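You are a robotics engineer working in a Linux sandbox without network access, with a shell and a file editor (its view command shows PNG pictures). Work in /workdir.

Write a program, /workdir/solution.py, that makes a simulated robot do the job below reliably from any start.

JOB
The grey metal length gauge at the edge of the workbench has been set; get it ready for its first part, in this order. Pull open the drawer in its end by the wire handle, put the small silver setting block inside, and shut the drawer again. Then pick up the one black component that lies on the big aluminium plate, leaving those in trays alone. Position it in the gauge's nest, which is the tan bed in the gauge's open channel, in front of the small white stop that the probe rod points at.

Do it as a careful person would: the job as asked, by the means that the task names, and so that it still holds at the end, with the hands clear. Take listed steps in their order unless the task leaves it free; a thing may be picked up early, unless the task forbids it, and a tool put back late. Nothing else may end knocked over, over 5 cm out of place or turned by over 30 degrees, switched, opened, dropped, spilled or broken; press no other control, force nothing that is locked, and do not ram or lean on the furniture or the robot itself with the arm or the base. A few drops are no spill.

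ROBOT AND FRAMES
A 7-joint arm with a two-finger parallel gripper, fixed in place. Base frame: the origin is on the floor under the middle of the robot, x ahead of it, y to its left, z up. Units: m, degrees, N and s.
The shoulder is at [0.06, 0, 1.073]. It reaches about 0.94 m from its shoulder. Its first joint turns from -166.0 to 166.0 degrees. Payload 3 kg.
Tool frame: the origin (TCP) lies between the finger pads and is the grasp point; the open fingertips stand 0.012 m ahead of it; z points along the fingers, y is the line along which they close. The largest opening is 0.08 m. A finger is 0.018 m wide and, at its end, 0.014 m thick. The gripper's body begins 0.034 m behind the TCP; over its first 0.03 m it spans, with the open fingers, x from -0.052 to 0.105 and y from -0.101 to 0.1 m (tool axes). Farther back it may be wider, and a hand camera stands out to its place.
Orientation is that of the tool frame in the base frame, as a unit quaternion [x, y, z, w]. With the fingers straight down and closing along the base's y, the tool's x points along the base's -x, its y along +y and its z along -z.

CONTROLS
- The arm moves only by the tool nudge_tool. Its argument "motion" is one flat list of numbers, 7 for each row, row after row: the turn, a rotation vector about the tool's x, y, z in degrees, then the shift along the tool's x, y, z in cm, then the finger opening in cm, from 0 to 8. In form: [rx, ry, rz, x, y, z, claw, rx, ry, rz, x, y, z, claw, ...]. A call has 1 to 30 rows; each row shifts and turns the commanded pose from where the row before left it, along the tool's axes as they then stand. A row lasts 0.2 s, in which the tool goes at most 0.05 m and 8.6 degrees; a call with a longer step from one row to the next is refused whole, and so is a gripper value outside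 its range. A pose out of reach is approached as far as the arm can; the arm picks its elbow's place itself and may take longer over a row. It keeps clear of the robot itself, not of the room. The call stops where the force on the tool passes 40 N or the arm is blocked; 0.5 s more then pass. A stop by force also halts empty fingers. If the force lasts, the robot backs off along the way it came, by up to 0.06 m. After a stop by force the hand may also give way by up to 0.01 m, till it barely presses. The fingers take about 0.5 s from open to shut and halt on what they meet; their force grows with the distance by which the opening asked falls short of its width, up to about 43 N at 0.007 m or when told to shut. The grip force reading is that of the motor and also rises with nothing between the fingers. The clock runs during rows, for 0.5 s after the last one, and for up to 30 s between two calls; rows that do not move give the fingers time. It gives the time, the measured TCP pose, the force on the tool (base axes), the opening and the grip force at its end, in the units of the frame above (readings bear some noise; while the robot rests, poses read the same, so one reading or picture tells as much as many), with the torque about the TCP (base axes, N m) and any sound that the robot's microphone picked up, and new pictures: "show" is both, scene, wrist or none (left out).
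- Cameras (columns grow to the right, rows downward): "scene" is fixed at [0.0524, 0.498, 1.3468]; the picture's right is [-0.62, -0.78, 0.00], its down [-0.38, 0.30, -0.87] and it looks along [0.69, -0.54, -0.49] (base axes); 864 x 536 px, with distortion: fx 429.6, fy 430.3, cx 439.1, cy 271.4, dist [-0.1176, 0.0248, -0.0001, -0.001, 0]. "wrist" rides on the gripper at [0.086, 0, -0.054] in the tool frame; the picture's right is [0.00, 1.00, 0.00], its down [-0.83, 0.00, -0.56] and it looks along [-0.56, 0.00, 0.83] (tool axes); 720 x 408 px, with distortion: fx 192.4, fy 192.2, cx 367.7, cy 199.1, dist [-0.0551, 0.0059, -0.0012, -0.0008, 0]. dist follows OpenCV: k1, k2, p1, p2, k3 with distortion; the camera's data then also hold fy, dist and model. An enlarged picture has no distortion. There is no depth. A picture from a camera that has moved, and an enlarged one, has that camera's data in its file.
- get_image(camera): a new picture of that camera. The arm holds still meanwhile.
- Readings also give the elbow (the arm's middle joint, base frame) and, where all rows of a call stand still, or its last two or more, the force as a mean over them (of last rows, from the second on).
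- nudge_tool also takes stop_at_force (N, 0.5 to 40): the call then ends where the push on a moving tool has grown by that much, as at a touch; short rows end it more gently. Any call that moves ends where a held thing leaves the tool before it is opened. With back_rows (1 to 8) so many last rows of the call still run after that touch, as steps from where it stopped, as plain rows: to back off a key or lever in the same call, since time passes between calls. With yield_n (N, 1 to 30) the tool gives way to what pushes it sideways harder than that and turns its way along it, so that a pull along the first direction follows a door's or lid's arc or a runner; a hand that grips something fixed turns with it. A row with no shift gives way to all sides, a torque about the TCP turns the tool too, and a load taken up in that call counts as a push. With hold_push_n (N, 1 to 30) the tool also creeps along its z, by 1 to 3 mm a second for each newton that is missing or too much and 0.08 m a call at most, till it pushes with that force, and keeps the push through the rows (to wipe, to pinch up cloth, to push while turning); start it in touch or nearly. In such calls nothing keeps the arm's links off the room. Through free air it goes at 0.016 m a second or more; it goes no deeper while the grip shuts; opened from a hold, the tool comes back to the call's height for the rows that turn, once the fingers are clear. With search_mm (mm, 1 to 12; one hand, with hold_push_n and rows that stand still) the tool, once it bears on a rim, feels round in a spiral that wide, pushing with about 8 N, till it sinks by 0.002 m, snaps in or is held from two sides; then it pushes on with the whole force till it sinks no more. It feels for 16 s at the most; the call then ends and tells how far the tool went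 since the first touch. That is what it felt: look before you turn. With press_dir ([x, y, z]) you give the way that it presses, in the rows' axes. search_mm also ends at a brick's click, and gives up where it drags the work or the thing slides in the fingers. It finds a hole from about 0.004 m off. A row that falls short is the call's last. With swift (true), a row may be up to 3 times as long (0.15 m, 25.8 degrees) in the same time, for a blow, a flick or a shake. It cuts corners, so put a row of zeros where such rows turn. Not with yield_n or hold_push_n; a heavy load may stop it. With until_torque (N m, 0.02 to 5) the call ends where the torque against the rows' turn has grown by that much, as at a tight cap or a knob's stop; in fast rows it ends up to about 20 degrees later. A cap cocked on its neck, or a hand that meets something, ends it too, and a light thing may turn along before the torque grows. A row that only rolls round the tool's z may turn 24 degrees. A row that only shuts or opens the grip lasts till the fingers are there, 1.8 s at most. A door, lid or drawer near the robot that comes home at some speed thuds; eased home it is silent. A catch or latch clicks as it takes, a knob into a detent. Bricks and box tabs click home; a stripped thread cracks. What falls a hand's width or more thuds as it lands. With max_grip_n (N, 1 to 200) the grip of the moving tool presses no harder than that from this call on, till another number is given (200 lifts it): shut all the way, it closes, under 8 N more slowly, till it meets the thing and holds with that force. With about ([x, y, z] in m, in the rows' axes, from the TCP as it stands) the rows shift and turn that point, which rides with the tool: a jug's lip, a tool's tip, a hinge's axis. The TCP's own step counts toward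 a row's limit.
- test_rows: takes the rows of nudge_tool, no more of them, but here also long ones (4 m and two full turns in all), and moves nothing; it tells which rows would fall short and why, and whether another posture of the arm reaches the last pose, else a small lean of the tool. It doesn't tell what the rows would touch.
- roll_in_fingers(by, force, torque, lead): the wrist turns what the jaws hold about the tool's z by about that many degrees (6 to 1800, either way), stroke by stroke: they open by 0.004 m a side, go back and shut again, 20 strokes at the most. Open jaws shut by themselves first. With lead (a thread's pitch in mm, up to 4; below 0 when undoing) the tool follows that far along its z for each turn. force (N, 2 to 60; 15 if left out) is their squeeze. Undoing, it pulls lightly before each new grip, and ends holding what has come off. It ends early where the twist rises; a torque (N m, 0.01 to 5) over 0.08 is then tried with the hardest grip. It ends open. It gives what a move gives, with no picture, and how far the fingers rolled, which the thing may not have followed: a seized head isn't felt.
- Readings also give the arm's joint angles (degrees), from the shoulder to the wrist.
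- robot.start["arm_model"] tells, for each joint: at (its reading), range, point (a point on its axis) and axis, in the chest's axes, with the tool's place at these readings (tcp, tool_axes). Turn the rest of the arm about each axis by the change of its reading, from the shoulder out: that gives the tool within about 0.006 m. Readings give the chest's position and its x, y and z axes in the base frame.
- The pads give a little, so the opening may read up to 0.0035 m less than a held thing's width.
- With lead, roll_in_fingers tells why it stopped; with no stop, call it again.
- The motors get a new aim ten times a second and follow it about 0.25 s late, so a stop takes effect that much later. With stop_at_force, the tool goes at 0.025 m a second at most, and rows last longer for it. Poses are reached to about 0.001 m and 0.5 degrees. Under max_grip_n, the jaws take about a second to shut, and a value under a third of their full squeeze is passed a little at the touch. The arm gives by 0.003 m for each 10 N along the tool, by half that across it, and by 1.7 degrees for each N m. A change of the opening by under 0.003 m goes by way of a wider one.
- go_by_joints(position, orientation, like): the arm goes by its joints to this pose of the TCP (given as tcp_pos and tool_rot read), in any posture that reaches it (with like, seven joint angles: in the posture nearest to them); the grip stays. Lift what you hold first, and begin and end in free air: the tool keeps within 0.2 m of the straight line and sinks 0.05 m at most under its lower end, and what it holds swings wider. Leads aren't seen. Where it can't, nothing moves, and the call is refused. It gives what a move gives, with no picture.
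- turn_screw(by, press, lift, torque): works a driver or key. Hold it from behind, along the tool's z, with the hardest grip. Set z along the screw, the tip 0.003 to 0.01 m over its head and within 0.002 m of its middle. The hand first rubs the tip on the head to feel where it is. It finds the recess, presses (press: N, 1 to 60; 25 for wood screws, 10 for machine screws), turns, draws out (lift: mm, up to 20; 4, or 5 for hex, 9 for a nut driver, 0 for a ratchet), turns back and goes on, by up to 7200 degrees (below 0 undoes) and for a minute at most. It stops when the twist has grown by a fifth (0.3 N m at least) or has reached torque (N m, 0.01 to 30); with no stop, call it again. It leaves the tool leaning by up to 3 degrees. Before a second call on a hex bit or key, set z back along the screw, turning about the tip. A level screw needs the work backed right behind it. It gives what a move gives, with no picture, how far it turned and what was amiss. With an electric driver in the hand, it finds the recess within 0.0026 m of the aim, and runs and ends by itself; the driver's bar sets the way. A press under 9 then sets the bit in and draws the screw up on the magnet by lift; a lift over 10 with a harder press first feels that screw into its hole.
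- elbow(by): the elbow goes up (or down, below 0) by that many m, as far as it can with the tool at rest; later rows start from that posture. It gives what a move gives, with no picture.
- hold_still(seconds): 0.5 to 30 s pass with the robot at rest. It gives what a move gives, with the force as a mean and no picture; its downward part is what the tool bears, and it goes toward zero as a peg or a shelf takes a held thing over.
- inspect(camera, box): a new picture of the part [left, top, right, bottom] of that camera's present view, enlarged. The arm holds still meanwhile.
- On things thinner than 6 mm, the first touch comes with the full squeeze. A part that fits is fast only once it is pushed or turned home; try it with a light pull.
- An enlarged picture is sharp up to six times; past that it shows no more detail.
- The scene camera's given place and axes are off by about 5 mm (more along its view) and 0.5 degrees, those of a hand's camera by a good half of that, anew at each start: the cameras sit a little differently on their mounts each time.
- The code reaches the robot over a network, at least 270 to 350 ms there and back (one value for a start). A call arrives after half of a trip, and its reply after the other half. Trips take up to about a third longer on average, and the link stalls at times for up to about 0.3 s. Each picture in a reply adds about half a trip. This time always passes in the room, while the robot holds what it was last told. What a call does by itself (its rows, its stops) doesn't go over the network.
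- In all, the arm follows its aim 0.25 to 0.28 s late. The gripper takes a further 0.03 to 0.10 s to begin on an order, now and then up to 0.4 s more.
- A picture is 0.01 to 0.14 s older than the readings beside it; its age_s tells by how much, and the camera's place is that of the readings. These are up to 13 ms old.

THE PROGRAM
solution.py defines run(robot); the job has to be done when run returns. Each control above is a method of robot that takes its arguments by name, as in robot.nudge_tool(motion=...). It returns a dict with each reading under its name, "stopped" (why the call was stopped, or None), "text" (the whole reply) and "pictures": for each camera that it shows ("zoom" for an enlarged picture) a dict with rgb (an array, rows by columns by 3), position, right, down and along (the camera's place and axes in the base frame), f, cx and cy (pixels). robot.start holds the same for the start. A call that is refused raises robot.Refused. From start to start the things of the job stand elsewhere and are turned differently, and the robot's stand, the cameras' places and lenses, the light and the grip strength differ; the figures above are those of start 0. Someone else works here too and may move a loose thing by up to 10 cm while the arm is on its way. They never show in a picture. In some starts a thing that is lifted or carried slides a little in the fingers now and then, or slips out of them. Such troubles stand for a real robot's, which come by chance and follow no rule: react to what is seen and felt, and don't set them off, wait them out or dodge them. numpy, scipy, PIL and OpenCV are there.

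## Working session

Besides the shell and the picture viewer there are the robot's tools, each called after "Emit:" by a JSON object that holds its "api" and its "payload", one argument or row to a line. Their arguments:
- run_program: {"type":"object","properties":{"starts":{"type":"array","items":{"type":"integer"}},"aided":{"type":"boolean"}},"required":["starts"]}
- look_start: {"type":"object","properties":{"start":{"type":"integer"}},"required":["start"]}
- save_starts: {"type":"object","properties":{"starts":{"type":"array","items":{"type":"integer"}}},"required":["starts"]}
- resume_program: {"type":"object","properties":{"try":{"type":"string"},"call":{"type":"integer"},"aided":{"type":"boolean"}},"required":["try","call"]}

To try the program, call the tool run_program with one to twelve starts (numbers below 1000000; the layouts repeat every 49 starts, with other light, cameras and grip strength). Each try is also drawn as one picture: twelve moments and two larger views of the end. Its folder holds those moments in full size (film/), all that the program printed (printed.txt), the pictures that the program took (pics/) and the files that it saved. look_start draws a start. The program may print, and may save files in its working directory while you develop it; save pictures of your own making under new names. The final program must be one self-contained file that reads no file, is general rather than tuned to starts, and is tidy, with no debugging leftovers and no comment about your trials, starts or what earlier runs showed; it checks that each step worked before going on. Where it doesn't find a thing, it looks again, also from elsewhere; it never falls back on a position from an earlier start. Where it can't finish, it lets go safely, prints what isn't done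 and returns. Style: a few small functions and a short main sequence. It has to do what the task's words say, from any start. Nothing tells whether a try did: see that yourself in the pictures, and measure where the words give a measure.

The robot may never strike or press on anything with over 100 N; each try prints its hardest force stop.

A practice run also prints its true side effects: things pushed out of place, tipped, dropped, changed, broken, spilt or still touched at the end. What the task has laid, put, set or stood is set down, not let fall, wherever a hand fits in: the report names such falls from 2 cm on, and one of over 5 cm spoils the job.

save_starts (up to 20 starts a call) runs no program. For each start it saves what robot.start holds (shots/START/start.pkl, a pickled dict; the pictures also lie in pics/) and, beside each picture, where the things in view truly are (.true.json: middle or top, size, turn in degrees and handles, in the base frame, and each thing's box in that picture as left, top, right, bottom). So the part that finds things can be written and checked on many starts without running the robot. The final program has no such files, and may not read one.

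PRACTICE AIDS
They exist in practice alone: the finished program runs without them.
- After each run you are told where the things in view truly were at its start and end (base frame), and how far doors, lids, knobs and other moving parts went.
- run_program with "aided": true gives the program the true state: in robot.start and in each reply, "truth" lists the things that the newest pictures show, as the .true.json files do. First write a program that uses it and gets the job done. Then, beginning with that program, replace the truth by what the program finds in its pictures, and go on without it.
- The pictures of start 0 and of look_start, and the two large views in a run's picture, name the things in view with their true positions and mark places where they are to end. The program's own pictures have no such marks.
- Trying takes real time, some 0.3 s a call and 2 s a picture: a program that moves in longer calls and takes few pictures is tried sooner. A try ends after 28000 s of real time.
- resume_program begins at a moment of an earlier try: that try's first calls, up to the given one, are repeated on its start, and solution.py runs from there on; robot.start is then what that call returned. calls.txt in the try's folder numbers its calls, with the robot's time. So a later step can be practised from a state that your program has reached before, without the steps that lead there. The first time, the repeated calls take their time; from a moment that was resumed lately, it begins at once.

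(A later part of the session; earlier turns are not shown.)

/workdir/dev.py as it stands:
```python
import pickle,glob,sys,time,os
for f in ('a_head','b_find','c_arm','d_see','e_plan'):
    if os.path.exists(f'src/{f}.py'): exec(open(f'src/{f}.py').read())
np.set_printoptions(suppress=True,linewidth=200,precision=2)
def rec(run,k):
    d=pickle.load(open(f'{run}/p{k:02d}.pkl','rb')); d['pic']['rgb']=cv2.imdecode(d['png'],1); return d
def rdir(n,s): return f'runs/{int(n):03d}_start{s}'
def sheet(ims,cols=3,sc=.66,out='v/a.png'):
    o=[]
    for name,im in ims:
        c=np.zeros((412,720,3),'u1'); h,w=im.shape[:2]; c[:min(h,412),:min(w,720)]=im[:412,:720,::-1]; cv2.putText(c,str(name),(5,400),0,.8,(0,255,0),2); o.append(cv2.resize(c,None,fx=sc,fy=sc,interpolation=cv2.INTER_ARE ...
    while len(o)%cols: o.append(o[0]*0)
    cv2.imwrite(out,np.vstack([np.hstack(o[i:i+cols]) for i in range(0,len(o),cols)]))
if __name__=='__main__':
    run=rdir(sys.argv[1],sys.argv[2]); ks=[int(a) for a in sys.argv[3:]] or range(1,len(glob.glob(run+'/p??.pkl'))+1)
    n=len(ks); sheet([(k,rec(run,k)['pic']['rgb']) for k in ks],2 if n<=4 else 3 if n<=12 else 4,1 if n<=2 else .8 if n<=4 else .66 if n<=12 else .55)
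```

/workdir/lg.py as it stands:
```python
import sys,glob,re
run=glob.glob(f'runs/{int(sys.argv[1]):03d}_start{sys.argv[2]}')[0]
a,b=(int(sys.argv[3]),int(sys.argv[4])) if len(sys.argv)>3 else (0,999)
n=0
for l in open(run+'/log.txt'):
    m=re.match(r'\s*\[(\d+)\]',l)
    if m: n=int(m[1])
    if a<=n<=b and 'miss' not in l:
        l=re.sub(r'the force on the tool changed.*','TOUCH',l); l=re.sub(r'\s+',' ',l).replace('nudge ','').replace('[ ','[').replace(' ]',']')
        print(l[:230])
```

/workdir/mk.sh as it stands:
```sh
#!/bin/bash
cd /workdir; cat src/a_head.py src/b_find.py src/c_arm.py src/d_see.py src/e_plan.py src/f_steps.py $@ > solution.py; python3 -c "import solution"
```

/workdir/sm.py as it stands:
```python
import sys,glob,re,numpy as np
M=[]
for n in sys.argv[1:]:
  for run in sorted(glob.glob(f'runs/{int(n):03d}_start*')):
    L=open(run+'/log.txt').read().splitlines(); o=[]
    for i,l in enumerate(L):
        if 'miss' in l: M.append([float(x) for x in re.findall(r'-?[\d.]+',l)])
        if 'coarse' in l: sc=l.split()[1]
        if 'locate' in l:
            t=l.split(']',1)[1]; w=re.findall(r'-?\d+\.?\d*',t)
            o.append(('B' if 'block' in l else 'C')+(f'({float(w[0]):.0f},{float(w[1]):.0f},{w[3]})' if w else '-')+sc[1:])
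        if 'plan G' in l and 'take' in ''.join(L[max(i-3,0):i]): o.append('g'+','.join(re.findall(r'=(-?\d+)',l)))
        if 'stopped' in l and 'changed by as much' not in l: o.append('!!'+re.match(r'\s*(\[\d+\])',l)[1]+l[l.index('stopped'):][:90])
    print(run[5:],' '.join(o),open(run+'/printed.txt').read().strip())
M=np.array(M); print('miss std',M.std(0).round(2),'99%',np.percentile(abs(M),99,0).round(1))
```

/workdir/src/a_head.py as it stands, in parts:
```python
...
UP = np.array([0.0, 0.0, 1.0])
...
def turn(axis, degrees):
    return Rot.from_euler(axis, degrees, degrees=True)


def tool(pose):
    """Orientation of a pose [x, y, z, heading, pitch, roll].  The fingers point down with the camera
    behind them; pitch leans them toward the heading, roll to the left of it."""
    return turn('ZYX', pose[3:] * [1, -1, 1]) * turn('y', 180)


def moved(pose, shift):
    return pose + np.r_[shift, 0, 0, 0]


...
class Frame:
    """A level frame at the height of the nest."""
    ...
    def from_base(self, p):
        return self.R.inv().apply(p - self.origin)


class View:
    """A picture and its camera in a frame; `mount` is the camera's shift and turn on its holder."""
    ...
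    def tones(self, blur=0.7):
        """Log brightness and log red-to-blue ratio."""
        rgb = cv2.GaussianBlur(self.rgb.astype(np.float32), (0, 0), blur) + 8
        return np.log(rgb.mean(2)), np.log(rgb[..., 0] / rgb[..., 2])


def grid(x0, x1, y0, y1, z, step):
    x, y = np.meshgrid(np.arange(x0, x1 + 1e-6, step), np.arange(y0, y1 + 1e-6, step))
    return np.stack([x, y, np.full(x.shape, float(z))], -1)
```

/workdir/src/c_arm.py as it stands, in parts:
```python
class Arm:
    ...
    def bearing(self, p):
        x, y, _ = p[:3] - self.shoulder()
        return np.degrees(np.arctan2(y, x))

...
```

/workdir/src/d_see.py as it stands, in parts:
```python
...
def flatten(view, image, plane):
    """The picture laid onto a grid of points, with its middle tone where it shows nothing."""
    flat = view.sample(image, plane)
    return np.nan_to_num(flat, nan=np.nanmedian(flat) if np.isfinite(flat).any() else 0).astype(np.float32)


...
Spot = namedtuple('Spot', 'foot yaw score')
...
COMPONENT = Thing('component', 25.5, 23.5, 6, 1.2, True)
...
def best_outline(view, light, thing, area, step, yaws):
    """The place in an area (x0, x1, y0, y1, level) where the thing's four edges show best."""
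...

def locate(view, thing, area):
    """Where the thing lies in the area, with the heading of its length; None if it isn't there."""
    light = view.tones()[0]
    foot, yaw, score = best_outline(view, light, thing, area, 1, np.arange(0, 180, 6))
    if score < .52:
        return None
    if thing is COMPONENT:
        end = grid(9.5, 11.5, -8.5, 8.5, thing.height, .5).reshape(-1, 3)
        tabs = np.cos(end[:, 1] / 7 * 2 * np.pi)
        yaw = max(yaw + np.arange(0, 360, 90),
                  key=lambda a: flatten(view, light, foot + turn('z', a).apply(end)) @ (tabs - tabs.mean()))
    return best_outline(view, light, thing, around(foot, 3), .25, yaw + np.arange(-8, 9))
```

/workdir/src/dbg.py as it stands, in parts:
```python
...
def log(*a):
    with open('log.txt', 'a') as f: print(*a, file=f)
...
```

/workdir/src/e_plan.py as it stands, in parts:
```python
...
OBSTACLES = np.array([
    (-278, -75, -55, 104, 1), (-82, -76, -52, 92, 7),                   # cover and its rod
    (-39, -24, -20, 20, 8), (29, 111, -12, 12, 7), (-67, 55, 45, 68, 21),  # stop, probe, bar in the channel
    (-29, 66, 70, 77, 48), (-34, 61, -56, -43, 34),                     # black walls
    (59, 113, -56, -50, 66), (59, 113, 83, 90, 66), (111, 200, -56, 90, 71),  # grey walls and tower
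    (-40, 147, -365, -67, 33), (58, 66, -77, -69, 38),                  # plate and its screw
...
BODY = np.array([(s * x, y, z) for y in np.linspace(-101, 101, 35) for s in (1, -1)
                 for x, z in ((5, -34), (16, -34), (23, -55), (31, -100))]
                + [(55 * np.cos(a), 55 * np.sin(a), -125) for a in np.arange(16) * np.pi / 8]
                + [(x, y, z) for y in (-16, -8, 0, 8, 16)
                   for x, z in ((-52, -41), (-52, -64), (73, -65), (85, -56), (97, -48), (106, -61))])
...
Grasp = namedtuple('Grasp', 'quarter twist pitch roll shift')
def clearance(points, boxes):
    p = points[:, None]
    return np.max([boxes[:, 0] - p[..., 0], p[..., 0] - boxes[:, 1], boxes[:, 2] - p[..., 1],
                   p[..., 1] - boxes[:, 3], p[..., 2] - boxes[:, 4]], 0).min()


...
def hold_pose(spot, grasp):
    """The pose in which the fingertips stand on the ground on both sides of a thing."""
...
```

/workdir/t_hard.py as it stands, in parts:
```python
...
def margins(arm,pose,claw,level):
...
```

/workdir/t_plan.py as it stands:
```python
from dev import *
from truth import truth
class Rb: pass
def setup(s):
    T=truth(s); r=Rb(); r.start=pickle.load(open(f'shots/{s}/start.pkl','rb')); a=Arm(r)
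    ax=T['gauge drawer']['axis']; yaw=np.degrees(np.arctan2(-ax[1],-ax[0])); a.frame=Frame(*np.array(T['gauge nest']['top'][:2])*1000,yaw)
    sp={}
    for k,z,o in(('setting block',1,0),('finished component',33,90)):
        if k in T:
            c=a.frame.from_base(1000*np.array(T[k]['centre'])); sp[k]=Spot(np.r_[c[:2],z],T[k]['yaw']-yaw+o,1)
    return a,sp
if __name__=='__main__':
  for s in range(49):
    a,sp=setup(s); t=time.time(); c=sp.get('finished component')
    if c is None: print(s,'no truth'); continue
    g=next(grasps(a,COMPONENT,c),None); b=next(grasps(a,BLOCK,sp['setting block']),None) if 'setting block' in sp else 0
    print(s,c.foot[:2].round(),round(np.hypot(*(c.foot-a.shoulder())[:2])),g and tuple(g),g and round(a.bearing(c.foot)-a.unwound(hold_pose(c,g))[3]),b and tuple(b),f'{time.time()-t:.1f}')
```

```bash
cd /workdir && python3 sm.py 21; python3 lg.py 21 22 52 100; python3 lg.py 21 1 52 105 | grep -v coarse | cut -c1-150; python3 dev.py 21 22 8 9 10 11 12 13
```

```text
021_start1 B(-230,89,123).94 B(-230,90,122).88 !![31]stopped in row 8: the held thing left the tool; the commanded pose is now the measured one B-.48 B-.37 B-.37 B(-302,43,174).88 C(24,-208,450).69 C(24,-212,0).96 g0,-16,40,-4,0 C(-9,-102,323).89 C(-10,-102,323).99 g0,0,5,0,0 C(-5,-0,360).86 
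021_start14 B(-252,21,27).91 B(-252,21,27).92 B(-338,24,0).74 C(8,-250,237).81 C(8,-250,235).99 g1,-24,20,0,6 C(-10,-93,336).96 C(-10,-93,336).00 g0,0,0,0,0 C(0,1,0).89 
021_start22 B(-240,-23,85).89 B(-239,-23,85).89 B(-340,24,0).77 C(91,-248,156).75 C(91,-249,64).98 g1,-8,-40,4,0 C(-13,-102,353).94 C(-13,-102,352).97 g0,0,0,0,0 C(2,-1,90).85 Not done: put the component in the nest. Reason: the component lies where the hand cannot take it.
021_start7 B(-261,0,-2).82 B(-262,-0,-1).90 B(-340,26,0).78 C(-8,-226,246).79 C(-7,-227,242).98 g2,8,-45,0,0 C(-11,-98,229).95 C(-10,-97,230).00 g0,0,0,0,0 C(2,2,0).88 
miss std [1.   1.02 0.99] 99% [3.2 2.9 2.8]
 [52] t106 [-19.4 -110.3 165.1] [-50.1 20. 0.4] F [0.2 0.7 -0.3] w80.0/0 [2 33 -31 94 11 39 21] 
 [53] pic 8 search 
 coarse 0.75 [90. -247. 33.] 
 locate component [-35 145 -298 -72 33] (array([90.8, -248. , 33.]), 156, 0.48) 
 plan Grasp(quarter=0, twist=-8, pitch=-35, roll=4, shift=0) [-11.7 -100.4 55. 132. -35. 0.] z 59 
 [54] t109 [-75.7 -82.2 166.] [-50.2 20.3 0.5] F [1.1 -0.1 -0.2] w80.0/0 [8 22 -34 110 6 32 23] 
 [55] t116 [-97.3 -129.5 164.5] [130.4 -29.8 4.5] F [0.3 -0.1 0.6] w80.0/0 [-17 18 -12 114 -28 24 -134] 
 [56] t118 [-100.1 -135.1 164.8] [148.3 -34.5 4.4] F [0.5 0.4 -0.3] w80.0/0 [-28 18 -4 120 -23 9 -156] 
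 [57] t120 [65.6 -227.8 166.7] [147.8 -35. 3.8] F [-0.7 0.5 0.1] w38.3/0 [-32 51 4 64 -16 31 -166] 
 [58] t121 [64.8 -228.9 96.3] [147.8 -35.2 3.7] F [0.3 -0.4 0.3] w38.3/0 [-32 57 3 64 -17 25 -164] 
 [59] pic 9 take 
 coarse 0.98 [91.75 -249. 33.] 
 locate component [79. 103. -260. -236. 33.] (array([90.8, -248.8, 33.]), 64, 0.95) 
 plan Grasp(quarter=1, twist=-8, pitch=-40, roll=4, shift=0) [-11.9 -99.2 55. 82. -40. 0.] z 59 
 [60] t124 [90.4 -249.6 57.2] [146.1 -39.8 4.1] F [0.4 0.6 -0.5] w40.1/0 [-30 71 1 46 -17 24 -162] 
 [61] t128 [89.7 -248.1 49.9] [146. -39.8 4.] F [-0.8 -0.9 0.5] w40.1/0 [-30 71 0 47 -17 23 -161] stopped in row 14: TOUCH 
 [62] t129 [90.1 -248.2 51.6] [146.1 -39.8 4.1] F [1.1 0.7 0.7] w40.1/0 [-30 71 0 46 -17 24 -161] 
 [63] t131 [90.2 -248.1 51.6] [146.1 -39.8 4.1] F [0.7 0. 0.6] w24.9/24 [-30 71 0 46 -17 24 -161] 
 [64] t132 [89.9 -247.9 58.9] [146. -40.3 4.1] F [-1.2 0.7 0.2] w24.9/24 [-30 70 0 48 -18 23 -161] 
 [65] t134 [-14. -101.7 58.8] [82.4 -39.9 0.] F [0.9 0. -0.1] w24.9/25 [9 51 -35 85 -19 47 -84] 
 [66] t136 [-12.3 -100.7 58.9] [81.9 -39.9 0.2] F [0. -0.4 -0.6] w24.9/24 [8 51 -34 84 -18 48 -84] 
 [67] t137 [-11.7 -99.5 55.6] [82. -40. -0.4] F [0. 0.4 0.8] w24.9/24 [9 51 -35 84 -19 46 -83] 
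 [68] t139 [-12.3 -99.5 52.3] [82. -40. -0.4] F [-0.1 0.5 0.] w24.9/24 [9 51 -34 85 -19 46 -83] stopped in row 6: TOUCH 
 [69] t140 [-12.3 -99.5 52.3] [82. -40. -0.4] F [-0.7 0.2 0.] w30.7/0 [9 51 -34 85 -19 46 -83] 
 [70] t141 [-11.8 -100.1 63.7] [82.1 -39.9 -0.3] F [-1.1 0. 0.1] w30.7/0 [9 50 -35 84 -19 47 -84] 
 [71] t143 [-8.1 -64.8 93.4] [82.1 -40.1 -0.4] F [-0.3 0. -0.3] w30.7/0 [12 47 -35 86 -20 51 -82] 
 [72] t144 [-7.9 -64.3 163.9] [82.1 -40. -0.4] F [-0.6 -0.4 -0.7] w30.7/0 [13 41 -35 84 -21 57 -86] 
 [73] t150 [-18.3 -108.3 165.4] [-50.2 20. -0.4] F [-0.8 -0.5 0.7] w79.9/0 [15 40 -47 92 27 43 12] 
 [74] t151 [-20.3 -109. 165.7] [-50.3 20.3 0.2] F [-0.4 0.6 -0.1] w79.9/0 [15 39 -47 93 27 42 12] 
 [75] pic 10 search 
 coarse 0.94 [-13. -102. 33.] 
 locate component [-35 145 -298 -72 33] (array([-12.8, -102. , 33.]), 353, 0.78) 
 plan Grasp(quarter=0, twist=0, pitch=0, roll=0, shift=0) [0. 0. 23.3 0. 0. 3.] z 55 
 [76] t155 [-14. -102.8 165.5] [-6.6 -0.1 0.1] F [-0.5 -0.8 0.] w35.8/0 [-4 44 -32 70 23 72 -28] 
 [77] t156 [-11.7 -101.7 101.3] [-6.9 -0.1 0.2] F [0. 0.5 1.2] w35.8/0 [-4 48 -30 73 24 66 -29] 
 [78] pic 11 take 
 coarse 0.97 [-13.75 -102. 33.] 
 locate component [-25. -1. -114. -90. 33.] (array([-13. , -102.5, 33.]), 352, 0.91) 
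 plan Grasp(quarter=0, twist=0, pitch=0, roll=0, shift=0) [0. 0. 23.3 0. 0. 3.] z 55 
 [79] t158 [-13.8 -103. 55.8] [-8.5 0.3 -0.3] F [0.1 -0.7 -0.2] w35.8/0 [-3 51 -31 75 27 61 -29] 
 [80] t162 [-14.7 -101.7 45.5] [-8. 0. -0.1] F [-0.7 -0.4 0.5] w35.4/0 [-3 52 -30 75 27 60 -30] stopped in row 14: TOUCH 
 [81] t162 [-14.4 -101.7 46.3] [-8. 0. -0.2] F [-0.1 -0.2 1.1] w35.6/0 [-3 52 -30 75 27 60 -29] 
 [82] t164 [-14.4 -101.7 46.1] [-8. 0. -0.2] F [0.5 -0.2 1.] w22.8/24 [-3 52 -30 75 27 60 -29] 
 [83] t165 [-11.9 -103.5 56.2] [-8. 0.1 0.4] F [-0.8 -0.4 -0.1] w22.8/24 [-4 52 -30 74 27 62 -29] 
 [84] t167 [-11.4 -101.4 56.2] [0.1 -0.1 3.1] F [-0.2 0.3 -0.4] w22.8/24 [-6 52 -28 72 27 64 -38] 
 [85] t169 [-0.3 -0.8 54.5] [0. -0.1 2.9] F [-0.1 1.3 -0.3] w22.8/24 [3 46 -27 82 26 59 -30] 
 [86] t170 [1.2 0.9 21.7] [0.1 -0.1 3.] F [0.7 0. -0.4] w22.8/24 [2 49 -25 82 26 56 -31] 
 [87] t173 [1.5 -0.8 16.5] [0.1 -0.1 3.] F [0.8 0.3 -0.3] w22.8/24 [2 50 -25 81 26 56 -31] stopped in row 9: TOUCH 
 [88] t174 [1.5 -0.6 16.5] [0.1 -0.1 3.] F [-0.3 -0.5 -0.3] w30.1/0 [2 50 -25 81 26 56 -31] 
 [89] t175 [1.1 0.7 27.5] [0.1 -0.1 3.] F [0. 0.2 0.] w30.1/0 [2 48 -25 82 26 57 -31] 
 [90] t176 [1.5 -3. 71.6] [0.1 -0.1 3.] F [0.6 0.4 0.] w30.1/0 [2 45 -26 81 24 60 -30] 
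 [91] t178 [0.1 -1.7 166.7] [0. 0.2 2.9] F [-0.7 -0.5 -1.] w30.1/0 [2 38 -28 78 21 70 -28] 
 [92] t179 [-20.5 2.5 165.4] [0.1 14.9 0.] F [0.2 0.4 1.] w79.6/0 [7 26 -28 101 24 44 -32] 
 [93] t181 [-20.5 -1.3 90.8] [0. 14.8 0.1] F [-0.8 -0.1 1.] w79.6/0 [5 33 -25 102 30 37 -37] 
 [94] pic 12 search 
 coarse 0.85 [2. -1. 0.] 
 locate component [-50 40 -30 35 0] (array([2.5, -1. , 0.]), 90, 0.73) 
 [95] t184 [-22.7 -1.2 164.4] [0.1 14.7 0.1] F [-0.2 0.2 0.] w79.6/0 [7 26 -28 101 24 44 -33] 
 [52] t97 [-422.7 24.2 23.2] [-65. -26.8 46.1] F [0.3 0.3 -0.7] w69.8/0 [13 8 -15 151 71 58 -30] 
 [53] t98 [-422.4 24.4 7.1] [-65. -26.8 46.] F [1.1 0.4 -0.5] w69.8/0 [13 12 -15 150 73 58 -33] 
 [54] t104 [-297.8 25.8 5.5] [-65. -26.9 45.9] F [-1.4 -0.6 0.2] w70.2/1 [18 21 -8 134 79 56 -24] 
 [55] t110 [-277.7 24.9 5.7] [-65. -26.9 45.9] F [-1.6 -0.9 -0.3] w70.2/0 [21 23 -10 131 80 56 -22] stopped in row 23: TOUCH 
 [56] t111 [-292. 25.1 6.6] [-65.1 -26.8 46.] F [1.2 -1.5 -0.2] w70.1/0 [20 22 -10 133 79 56 -24] 
 [57] t113 [-291.5 25.2 166.7] [-65.1 -26.8 46.] F [-0.2 -0.1 -0.4] w70.1/0 [20 0 -11 136 64 60 -2] 
 [58] t116 [-20. -109.6 165.] [-50.1 19.7 -0.2] F [0.3 -0.2 0.3] w80.1/0 [37 45 -21 71 7 49 26] 
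 [59] t118 [-20. -108.9 165.] [-49.6 20.3 0.2] F [0.8 -0.2 0.5] w80.1/0 [37 44 -21 72 7 47 25] 
 [60] pic 11 search 
 locate component [-35 145 -298 -72 33] (array([23.5, -208.5, 33.]), 450, 0.49) 
 plan Grasp(quarter=0, twist=16, pitch=-45, roll=0, shift=0) [-13.5 -98.5 54.8 136. -45. 0.] z 57 
 [61] t121 [-133.7 -57.9 164.5] [-49.7 20.3 0.1] F [0.6 0.1 -1.7] w80.1/0 [47 21 -26 110 -1 33 29] 
 [62] t128 [-148.3 -88.5 164.7] [105.8 -45.1 -0.2] F [-0.6 -0.1 -0.5] w80.1/0 [37 20 -15 112 -60 34 -80] 
 [63] t130 [12.4 -169.9 164.5] [106.1 -44.8 0.4] F [0.1 0.3 -0.4] w40.1/0 [28 54 -9 57 -40 47 -104] 
 [64] t132 [12.4 -168.8 87.4] [106.1 -45.3 -0.4] F [0.4 0. 1.] w40.1/0 [29 60 -11 58 -42 41 -98] 
 [65] pic 12 take 
 locate component [12. 36. -220. -196. 33.] (array([23.5, -211.5, 33.]), 0, 0.95) 
 plan Grasp(quarter=0, twist=-16, pitch=40, roll=-4, shift=0) [-12.7 -99.5 55. -36. 40. 0.] z 59 
 [66] t135 [12.2 -169.7 164.5] [106.2 -45.1 -0.2] F [0.3 0.1 -0.3] w40.1/0 [28 54 -9 58 -40 46 -104] 
 [67] t137 [-149. -89.8 164.3] [106.1 -45.3 -0.2] F [0. 0.1 0.4] w40.1/0 [37 20 -16 112 -61 33 -80] 
 [68] t143 [-162.2 -114.6 165.3] [-16.5 40. -4.1] F [0.4 0.5 -0.7] w40.1/0 [22 18 -1 120 42 2 -48] 
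 [69] t145 [-8.7 -195.9 164.3] [-15.8 39.6 -4.] F [-0.2 0.6 -0.3] w40.1/0 [26 47 -13 74 31 22 -32] 
 [70] t147 [-10.2 -197.5 92.1] [-15.6 40.1 -4.1] F [0.5 0.3 -0.2] w40.1/0 [24 53 -8 74 32 15 -36] 
 [71] t148 [23.1 -211.3 63.8] [-15.7 40. -4.1] F [-0.8 0.4 0.6] w40.1/0 [23 65 -10 56 30 20 -30] 
 [72] t152 [23.4 -210.3 50.] [-16.4 40. -4.] F [-0.2 -0.6 1.] w40.1/0 [23 67 -10 56 30 19 -29] stopped in row 17: TOUCH 
 [73] t153 [24. -208.9 50.7] [-16.2 39.9 -4.2] F [0.5 -0.4 -0.3] w40.1/0 [23 67 -10 56 30 19 -29] 
 [74] t155 [23.9 -209.1 50.8] [-16.2 39.9 -4.2] F [0.2 0.4 0.] w23.0/22 [23 67 -10 56 30 19 -29] 
 [75] t157 [23.6 -210.5 58.7] [-16.2 40.1 -4.1] F [-0.2 -0.6 0.6] w23.0/21 [23 66 -10 56 30 20 -29] 
 [76] t159 [-12.4 -99.7 59.4] [-36.3 40. 0.5] F [0. -0.2 0.] w23.0/22 [46 53 -26 87 33 6 -4] 
 [77] t160 [-12.1 -99.4 59.] [-35.8 40.2 -0.2] F [1.1 0.6 -0.4] w23.0/22 [47 53 -27 87 33 7 -4] 
 [78] t161 [-13.1 -99.4 54.9] [-35.8 39.7 -0.2] F [-1.2 0.2 0.] w23.0/22 [47 53 -27 87 33 7 -4] 
 [79] t163 [-12.3 -100.1 51.8] [-35.6 39.8 -0.3] F [-0.7 0.7 0.] w23.0/22 [46 54 -27 87 33 7 -4] stopped in row 5: TOUCH 
 [80] t165 [-12.3 -100.1 51.8] [-35.8 39.7 -0.3] F [0.9 -0.9 -0.5] w29.7/0 [46 54 -27 87 33 7 -4] 
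 [81] t166 [-12.1 -99.8 63.4] [-35.7 39.6 -0.2] F [0.3 0.3 -0.2] w29.7/0 [47 53 -27 87 33 8 -3] 
 [82] t167 [-40.9 -78.8 93.9] [-36.1 40. -0.1] F [0.4 1.6 0.] w29.7/0 [52 45 -30 98 32 5 -4] 
 [83] t169 [-42.1 -79.1 164.9] [-36. 39.9 -0.2] F [0. 0. -0.2] w29.7/0 [57 38 -36 99 28 12 -1] 
 [84] t170 [-20.3 -109.6 164.2] [-49.9 20. 0.2] F [-0.4 0.1 0.4] w79.9/0 [49 50 -40 71 26 51 17] 
 [85] t172 [-20.4 -109.7 164.2] [-49.9 20.1 0.1] F [0.3 -0.8 -0.6] w79.9/0 [49 50 -40 71 26 50 17] 
 [86] pic 13 search 
 locate component [-35 145 -298 -72 33] (array([-9. , -102.2, 33.]), 323, 0.69) 
 plan Grasp(quarter=0, twist=0, pitch=5, roll=0, shift=0) [0.2 0. 24. 0. 5. 3.] z 56 
 [87] t174 [-12.2 -98.7 165.2] [-37. 4.9 -0.2] F [0. 0.2 -1.] w36.0/0 [35 61 -31 39 26 79 8] 
 [88] t176 [-12.1 -99.7 100.3] [-37.1 4.9 -0.1] F [-0.2 -0.1 -0.7] w36.0/0 [36 62 -30 47 27 71 6] 
 [89] pic 14 take 
 locate component [-21. 3. -114. -90. 33.] (array([-9.5, -102.5, 33.]), 323, 0.85) 
 plan Grasp(quarter=0, twist=0, pitch=5, roll=0, shift=0) [0.2 0. 24. 0. 5. 3.] z 56 
 [90] t178 [-9.2 -101.9 58.3] [-37.2 4.8 0.4] F [-0.1 0.2 0.] w36.0/0 [35 66 -29 46 27 68 6] 
 [91] t182 [-9.2 -102.9 46.] [-37.1 4.9 -0.1] F [0.4 -0.5 0.] w36.0/0 [35 67 -28 46 27 67 6] stopped in row 15: TOUCH 
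 [92] t183 [-9.5 -102.8 47.2] [-37.1 4.9 -0.1] F [-0.6 -0.1 0.1] w36.0/0 [35 67 -28 46 27 67 6] 
 [93] t185 [-9.5 -102.8 47.2] [-37.1 4.9 -0.1] F [-0.4 0.2 0.] w23.1/22 [35 67 -28 46 27 67 6] 
 [94] t186 [-9.5 -102. 56.5] [-36.9 5.3 -0.1] F [-0.3 -0.3 0.6] w23.1/22 [36 66 -29 48 27 66 6] 
 [95] t188 [-13.3 -100.1 55.] [-0.2 5.2 3.2] F [-0.2 -0.5 -0.7] w23.1/22 [30 65 -20 46 24 69 -32] 
 [96] t190 [0.1 -0.1 56.2] [0.2 5. 3.1] F [0.2 0.6 0.4] w23.1/22 [40 57 -19 61 23 62 -27] 
 [97] t192 [0.3 -0.2 24.2] [0.2 5. 3.] F [0.6 0.2 -0.2] w12.4/0 [41 60 -21 61 26 59 -28] 
 [98] t193 [0.2 -0.4 24.1] [0.2 4.9 2.8] F [-0.1 0.2 0.1] w30.0/0 [41 60 -21 61 26 59 -28] 
 [99] t194 [-0.1 -0.4 36.2] [0.2 4.9 2.8] F [0.1 1.3 -0.7] w30.0/0 [41 59 -21 61 26 60 -28] 
 [100] t196 [-4.5 -3.6 79.2] [0.2 4.9 2.9] F [0. 0.6 0.] w30.0/0 [41 54 -22 62 24 63 -27] 
 [101] t197 [-4.7 -3.4 165.1] [0.2 4.9 2.8] F [-0.3 0. 0.6] w30.0/0 [40 50 -22 57 22 72 -25] 
 [102] t198 [-20.1 0.1 165.9] [0. 15. -0.] F [0.4 0.2 0.2] w80.1/0 [45 38 -22 81 23 51 -29] 
 [103] t200 [-20.5 0.3 90.4] [-0.1 15. -0.] F [-0.2 0.7 -0.8] w80.1/0 [45 44 -22 83 27 43 -32] 
 [104] pic 15 search 
 locate component [-50 40 -30 35 0] (array([-5.2, -0.5, 0.]), 360, 0.68) 
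 [105] t202 [-21.4 -0.4 163.9] [-0.1 14.9 -0.1] F [0.5 0.1 -1.3] w80.1/0 [45 38 -23 81 24 50 -29] Traceback (most recent call last):
  File "/workdir/dev.py", line 16, in <module>
    n=len(ks); sheet([(k,rec(run,k)['pic']['rgb']) for k in ks],2 if n<=4 else 3 if n<=12 else 4,1 if n<=2 else .8 if n<=4 else .66 if n<=12 else .55)
                         ~~~^^^^^^^
  File "/workdir/dev.py", line 6, in rec
    d=pickle.load(open(f'{run}/p{k:02d}.pkl','rb')); d['pic']['rgb']=cv2.imdecode(d['png'],1); return d
                  ~~~~^^^^^^^^^^^^^^^^^^^^^^^^^^^^
FileNotFoundError: [Errno 2] No such file or directory: 'runs/021_start22/p13.pkl'
```

View /workdir/v/a.png

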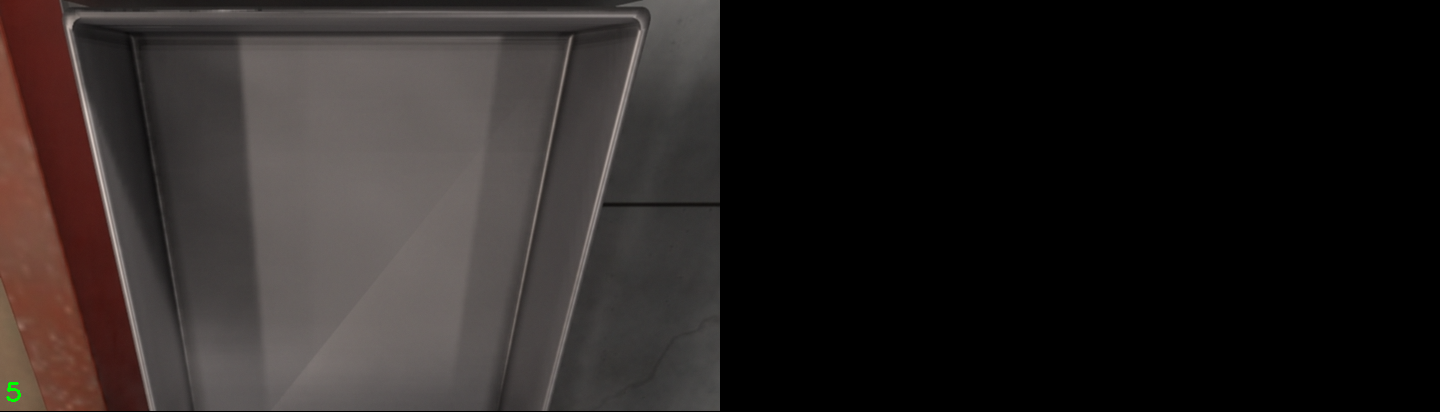

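```bash
cd /workdir && python3 dev.py 21 22 8 9 10 11 12 7; python3 lg.py 21 1 28 48 | cut -c1-170
```

```text
 [28] t57 [-231.5 89. 17.3] [-58. 0. 0.] F [-0.7 0.2 -0.4] w32.0/0 [40 20 -8 129 5 31 41] 
 [29] t59 [-231.5 89. 17.2] [-58. 0. 0.] F [-0.7 -0.1 0.] w19.0/22 [40 20 -8 129 5 31 41] 
 [30] t60 [-230.8 89.3 26.3] [-58. -0. 0.1] F [-0.5 -0.1 -0.5] w19.0/22 [40 19 -8 129 5 32 41] 
 [31] t63 [-339.9 25.2 28.1] [0.2 0.3 -0.1] F [0.1 -0.3 -0.5] w0.1/29 [24 8 -3 146 1 26 -25] stopped in row 8: the held thing left the tool; the commanded pose is now the
 [32] t64 [-339.9 25.4 28.1] [0.1 0.2 -0.1] F [-0.5 0.2 0.4] w29.8/0 [24 8 -3 146 1 26 -25] 
 [33] t66 [-339.6 26.1 39.6] [0.1 0.2 -0.1] F [0. -0.3 -0.6] w29.8/0 [24 6 -3 146 1 28 -25] 
 [34] t67 [-340.2 25.9 82.4] [0.2 0.2 -0.1] F [0.1 0.4 0.6] w29.8/0 [24 0 -3 145 0 35 -24] 
 [35] t68 [-340. 26.3 164.5] [0.2 0.2 -0.1] F [0. 0.6 -0.5] w29.8/0 [24 -10 -3 142 -1 48 -24] 
 [36] t70 [-180.6 24.4 165.7] [0. -0.1 0.] F [0.3 0.2 0.8] w80.1/0 [27 14 0 111 0 55 -18] 
 [37] t72 [-180.7 24.9 165.9] [0. 0.1 -0.] F [0.3 0.1 0.8] w80.1/0 [27 14 0 111 0 55 -18] 
 [38] pic 7 search 
 coarse 0.48 [-262. -42. 1.] 
 locate setting block [-272 -88 -52 102 1] None 
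 [39] t75 [-180.5 24.7 165.8] [59.9 -0.1 -0.1] F [0.8 -0.7 -0.3] w80.1/0 [20 14 7 111 -2 55 -76] 
 [40] t76 [-180.5 24.6 165.8] [59.8 -0.1 -0.1] F [-0.8 0.3 -0.2] w80.1/0 [20 14 7 111 -2 55 -76] 
 [41] pic 8 search 
 coarse 0.37 [-251. -42. 1.] 
 locate setting block [-272 -88 -52 102 1] None 
 [42] t80 [-179.5 25.4 165.7] [-60.1 -0.2 0.1] F [-0.5 0.3 0.1] w80.1/0 [31 15 -4 110 1 55 41] 
 [43] t82 [-179.5 25.1 165.8] [-60. -0.2 0.1] F [0.1 0.3 1.1] w80.1/0 [31 15 -4 110 1 55 41] 
 [44] pic 9 search 
 coarse 0.37 [-261. -38. 1.] 
 locate setting block [-272 -88 -52 102 1] None 
 [45] t85 [-299.5 24.1 164.5] [0.3 0.4 -0.3] F [0.1 -1. -0.2] w80.1/0 [25 -4 -3 135 0 48 -22] 
 [46] t86 [-299.5 24.6 99.8] [-0.3 -0.4 0.] F [0.4 0.2 0.4] w80.1/0 [25 4 -2 137 0 40 -22] 
 [47] pic 10 search 
 coarse 0.88 [-302.25892902 43. -54.] 
 locate setting block [-389. -289. -25. 75. -54.] (array([-302.3, 43. , -54.]), 174, 0.78) 
 [48] t88 [-300.1 25. 164.3] [-0.4 -0.3 -0.] F [-0.3 -0.3 -0.8] w80.1/0 [25 -3 -2 134 0 49 -22] 
```

View /workdir/v/a.png

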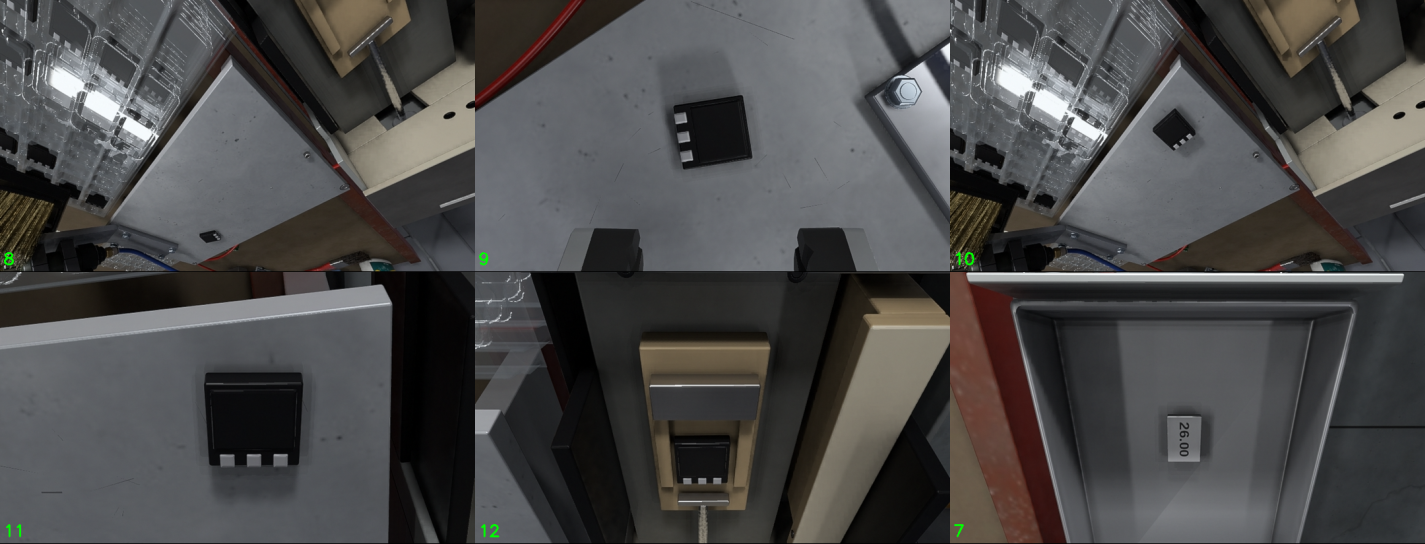

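```bash
cd /workdir && python3 - <<'E'
p='src/d_see.py'; s=open(p).read()
a,b=s.index("        end = grid(9.5"),s.index("    return best_outline(view, light, thing, around")
s=s[:a]+"""        yaw = max(yaw + np.arange(0, 360, 90), key=lambda yaw: tabs(view, light, foot, yaw))
"""+s[b:]
s=s.replace("def locate(",'''def tabs(view, light, foot, yaw):
    """How clearly the component's three bright tabs, 7 mm apart, show at the end that faces this way."""
    end = grid(7, 14, -10.5, 10.5, COMPONENT.height, .5)
    flat = flatten(view, light, foot + end @ turn('z', yaw).as_matrix().T)
    wave = np.exp(2j * np.pi * end[:, 0, 1] / 7) * np.hanning(len(end))
    return np.abs(wave @ cv2.blur(flat - flat.mean(0), (4, 1))).max()


def locate(''')
open(p,'w').write(s)
E
cat > t_tab.py <<'E'
from dev import *
import re
def gt(T):
    ax=T['gauge drawer']['axis']; yaw=np.degrees(np.arctan2(-ax[1],-ax[0])); return Frame(*np.array(T['gauge nest']['top'][:2])*1000,yaw)
for run in sorted(sum((glob.glob(f'runs/{int(n):03d}_*') for n in sys.argv[1:]),[])):
    L=open(run+'/log.txt').read()
    out=[]
    for m in re.finditer(r'pic (\d+) (\w+)\n(?:.*coarse.*\n)?\s*locate component \[([^\]]*)\] \(',L):
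        k=int(m[1]); area=[float(x) for x in m[3].split()]; d=rec(run,k); v=View(d['pic'],Frame(*d['frame']),d['mount'])
        s=locate(v,COMPONENT,area); F=gt(d['truth']); t=d['truth']['finished component']; c=F.from_base(1000*np.array(t['centre']))
        da=(s.yaw-(t['yaw']-F.yaw+90)+90)%180-90; light=v.tones()[0]
        q=[tabs(v,light,s.foot,s.yaw+a) for a in (0,90,180,270)]
        out.append(f'{k}{m[2][0]} e{(s.foot-c)[:2].round(1)} a{da:.0f} t{q[0]:.1f}/{max(q[1:]):.1f}')
    print(run[5:],' | '.join(out))
E
python3 t_tab.py 19 20 21
cat > t_h2.py <<'E'
from t_hard import *
def detail(a,pose,claw):
    R=tool(pose); fingers = [(x, s * (claw / 2 + y), z) for s in (1, -1) for x in (-9, 0, 9) for y, z in ((0, 12), (7, 12), (14, 12), (15, -6), (21, -15), (26, -24))]
    res=[]
    for P,O in((BODY,OBSTACLES),(np.array(fingers),OBSTACLES[OBSTACLES[:,4]>34])):
        W=pose[:3]+R.apply(P)
        for p,w in zip(P,W):
            for o in O:
                c=clearance(w[None],o[None])
                if c<3: res.append((round(c,1),p.round(),w.round(),o))
    for r in sorted(res,key=lambda r:r[0])[:6]: print('   ',*r)
a,sp=setup(12); c=sp['finished component']
for h,p,r,sh in((-40,40,4,6),(-46,36,4,6),(140,-40,-4,6),(-160,-46,0,6),(160,-50,0,0)):
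    pose=moved(hold_pose(c,Grasp(0,h-c.yaw,p,r,sh)),UP); print(h,p,r,sh,margins(a,pose,36,33)); detail(a,pose,36)
E
python3 t_h2.py
```

```text
019_start0 8s e[-0.8 -0.2] a-2 t4.5/0.3 | 9t e[-0.5  0.2] a-1 t10.2/0.8 | 10s e[-1.2 -0.5] a1 t8.3/0.4 | 11t e[-1. -1.] a1 t11.3/0.2 | 12s e[-0.5 -0.2] a-1 t10.7/0.3
019_start33 
020_start16 8s e[-0.3  0.8] a-7 t1.9/1.4 | 9t e[0.2 0.2] a0 t8.8/0.5 | 10s e[-0.5  0.8] a-4 t9.6/0.7
020_start22 8s e[-0.5  1.8] a-1 t2.6/0.8
020_start33 8s e[1.2 1. ] a-1 t2.8/0.8 | 9t e[0.5 1.5] a0 t10.3/0.6 | 10s e[0.2 1.2] a1 t9.4/0.4 | 11t e[-0.5  1.2] a1 t11.6/0.2 | 12s e[-0.5  1.2] a0 t10.5/0.4
020_start7 10s e[-0.   0.2] a4 t4.1/0.7
021_start1 11s e[ 0.5 -0.8] a0 t2.8/0.9 | 12t e[-0.5 -0.8] a0 t10.9/0.4 | 13s e[0.2 0.3] a0 t7.7/0.5 | 14t e[-0.3  0. ] a0 t11.0/0.4 | 15s e[-1.7  0.2] a1 t9.8/0.4
021_start14 8s e[-0.5  0.5] a0 t4.1/0.3 | 9t e[-0.3  0.5] a-2 t9.7/0.4 | 10s e[ 0.5 -0.2] a0 t10.2/0.6 | 11t e[ 0.5 -0.2] a0 t11.8/0.7 | 12s e[-0.5 -0. ] a0 t10.8/0.5
021_start22 8s e[0.  1.8] a-1 t2.1/0.8 | 9t e[0.8 0.2] a0 t11.4/0.2 | 10s e[0.2 1. ] a0 t9.9/0.5 | 11t e[0.  0.5] a-1 t12.2/0.3 | 12s e[0.  0.8] a0 t10.7/0.6
021_start7 8s e[-0.3  0.5] a4 t4.1/0.7 | 9t e[ 0.7 -0.2] a0 t10.6/0.2 | 10s e[-0.   0.5] a-1 t8.6/1.0 | 11t e[0.5 1. ] a0 t8.6/0.8 | 12s e[-0.5  0.2] a0 t10.3/0.9
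-40 40 4 6 (np.float64(4.362356348701383), np.float64(-1.0233611289509241), np.float64(14.999999999999998))
    -1.0 [ 0. 33. -6.] [111. -55.  57.] [ 59 113 -56 -50  66]
    -0.9 [ -9.  39. -15.] [115. -51.  70.] [111 200 -56  90  71]
    -0.5 [ 16.  77. -34.] [113.  -2.  71.] [111 200 -56  90  71]
    -0.5 [ 9. 33. -6.] [105. -51.  51.] [ 59 113 -56 -50  66]
    -0.1 [ 16.  83. -34.] [117.   3.  71.] [111 200 -56  90  71]
    0.2 [ 16.  89. -34.] [120.   7.  71.] [111 200 -56  90  71]
-46 36 4 6 (np.float64(-3.83793854258613), np.float64(-3.9978899228845677), np.float64(21.0))
    -4.0 [  0.  39. -15.] [115. -50.  65.] [111 200 -56  90  71]
    -2.2 [ 9. 33. -6.] [110. -52.  52.] [ 59 113 -56 -50  66]
    -0.7 [ -9.  39. -15.] [120. -55.  70.] [111 200 -56  90  71]
    1.1 [ 16.  59. -34.] [111. -19.  72.] [111 200 -56  90  71]
    1.1 [ 9. 33. -6.] [110. -52.  52.] [111 200 -56  90  71]
    1.1 [  9.  39. -15.] [110. -45.  60.] [111 200 -56  90  71]
140 -40 -4 6 (np.float64(4.362356348701269), np.float64(-1.023361128950917), np.float64(-165.0))
    -1.0 [  0. -33.  -6.] [111. -55.  57.] [ 59 113 -56 -50  66]
    -0.9 [  9. -39. -15.] [115. -51.  70.] [111 200 -56  90  71]
    -0.5 [-16. -77. -34.] [113.  -2.  71.] [111 200 -56  90  71]
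    -0.5 [ -9. -33.  -6.] [105. -51.  51.] [ 59 113 -56 -50  66]
    -0.1 [-16. -83. -34.] [117.   3.  71.] [111 200 -56  90  71]
    0.2 [-16. -89. -34.] [120.   7.  71.] [111 200 -56  90  71]
-160 -46 0 6 (np.float64(-24.290416426680622), -99, 0)
    -0.6 [  9. -32.  12.] [ 94. -55.  47.] [ 59 113 -56 -50  66]
    -0.5 [  0. -44. -24.] [ 60. -55.  65.] [ 59 113 -56 -50  66]
    -0.3 [  9. -39. -15.] [ 74. -55.  66.] [ 59 113 -56 -50  66]
    1.5 [  0. -32.  12.] [ 88. -58.  40.] [ 59 113 -56 -50  66]
    1.6 [  0. -39. -15.] [ 68. -58.  59.] [ 59 113 -56 -50  66]
    2.9 [  9. -33.  -6.] [ 82. -59.  59.] [ 59 113 -56 -50  66]
160 -50 0 0 (np.float64(9.46628984581605), np.float64(-2.0660461693954346), np.float64(-198.0))
    -2.1 [  0. -33.  -6.] [103. -54.  52.] [ 59 113 -56 -50  66]
    -2.0 [ -9. -33.  -6.] [ 97. -52.  46.] [ 59 113 -56 -50  66]
    -1.8 [-16. -24. -34.] [ 70. -52.  58.] [ 59 113 -56 -50  66]
    -0.1 [  9. -33.  -6.] [108. -56.  59.] [ 59 113 -56 -50  66]
    0.6 [ -5. -24. -34.] [ 76. -54.  67.] [ 59 113 -56 -50  66]
    1.1 [-52. -16. -41.] [ 40. -49.  35.] [-34  61 -56 -43  34]
```

```bash
cd /workdir && cat > t_drag2.py <<'E'
from t_hard import *
for s in (5,12,15):
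    a,sp=setup(s); c=sp['finished component']; az=a.bearing(c.foot); out=[]
    for h,p,r,sh,side in product(range(-180,180,5),[*range(-60,-20,3),*range(21,52,3)],(-8,-4,0,4,8),(0,7),(-6,0,6)):
        if np.cos(np.radians(h-az))*p<15: continue
        pose=hold_pose(Spot(c.foot+6*UP,h,1),Grasp(0,0,p,0,sh)); pose[5]=r
        pose=moved(pose,turn('z',h).apply([0,side,12*abs(np.sin(np.radians(r)))]))
        m=margins(a,pose,0,33); out.append((min(m[0],m[1]),h,p,r,sh,side,*m))
    out=np.array(out); out=out[np.argsort(-out[:,0])]
    print(s,c.foot,'yaw',round(c.yaw)%180,'az',round(az))
    ok=(out[:,-1]<110)&(out[:,-1]>-200)
    for sel in (out[:,2]<0, ok&(out[:,2]>0), ok&(out[:,2]<0), ok&(out[:,3]==0)&(out[:,5]==0), ok&(out[:,3]==0)): print(out[sel][:2])
E
python3 t_drag2.py
```

```text
5 [  92.63 -106.77   33.  ] yaw 52 az -21
[[  11.6  -160.    -45.      8.      7.     -6.     12.46   11.6   117.  ]
 [  11.34  175.    -45.     -8.      7.      0.     12.3    11.34 -207.  ]]
[[  7.18 -55.    39.     8.     7.    -6.    10.08   7.18  42.  ]
 [  7.13 -50.    39.     8.     7.     0.     9.46   7.13  36.  ]]
[[  10.25  160.    -39.     -8.      7.      6.     11.7    10.25 -192.  ]
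 [  10.16  145.    -36.     -8.      7.      6.     10.16   11.41 -168.  ]]
[[   6.1   165.    -36.      0.      7.      0.      7.04    6.1  -189.  ]
 [   6.1   155.    -36.      0.      7.      0.      7.21    6.1  -174.  ]]
[[   6.1   165.    -36.      0.      7.     -6.      7.65    6.1  -189.  ]
 [   6.1   165.    -36.      0.      7.      0.      7.04    6.1  -189.  ]]
12 [ 98.99 -87.68  33.  ] yaw 44 az -28
[[   5.28  145.    -39.     -8.      7.      6.      5.72    5.28 -180.  ]
 [   5.28  140.    -39.     -8.      7.      6.      6.57    5.28 -171.  ]]
[[  5.11 -40.    39.     8.     7.    -6.     6.57   5.11   9.  ]
 [  4.5  -45.    39.     8.     7.    -6.     6.76   4.5   15.  ]]
[[   5.28  145.    -39.     -8.      7.      6.      5.72    5.28 -180.  ]
 [   5.28  140.    -39.     -8.      7.      6.      6.57    5.28 -171.  ]]
[[   0.98  155.    -39.      0.      7.      0.      4.25    0.98 -186.  ]
 [   0.98  160.    -39.      0.      7.      0.      3.46    0.98 -192.  ]]
[[   2.47  160.    -39.      0.      7.      6.      2.47    2.74 -192.  ]
 [   2.25  160.    -42.      0.      7.      6.      7.23    2.25 -195.  ]]
15 [ 94. -98.  33.] yaw 76 az -26
[[  14.09 -175.    -42.     -8.      7.     -6.     14.4    14.09  117.  ]
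 [  14.06  155.    -30.     -8.      7.      6.     15.83   14.06 -189.  ]]
[[ 13.26 -25.    30.     8.     7.    -6.    15.83  13.26  -9.  ]
 [ 13.24 -35.    27.     8.     7.    -6.    13.35  13.24   3.  ]]
[[  14.06  155.    -30.     -8.      7.      6.     15.83   14.06 -189.  ]
 [  13.58  150.    -30.     -8.      7.      6.     18.22   13.58 -183.  ]]
[[   9.34  -15.     30.      0.      7.      0.     15.95    9.34  -15.  ]
 [   9.34  165.    -30.      0.      7.      0.     15.95    9.34 -195.  ]]
[[   9.65  160.    -27.      0.      7.      6.      9.65   10.8  -189.  ]
 [   9.65  -20.     27.      0.      7.     -6.      9.65   10.8    -9.  ]]
```

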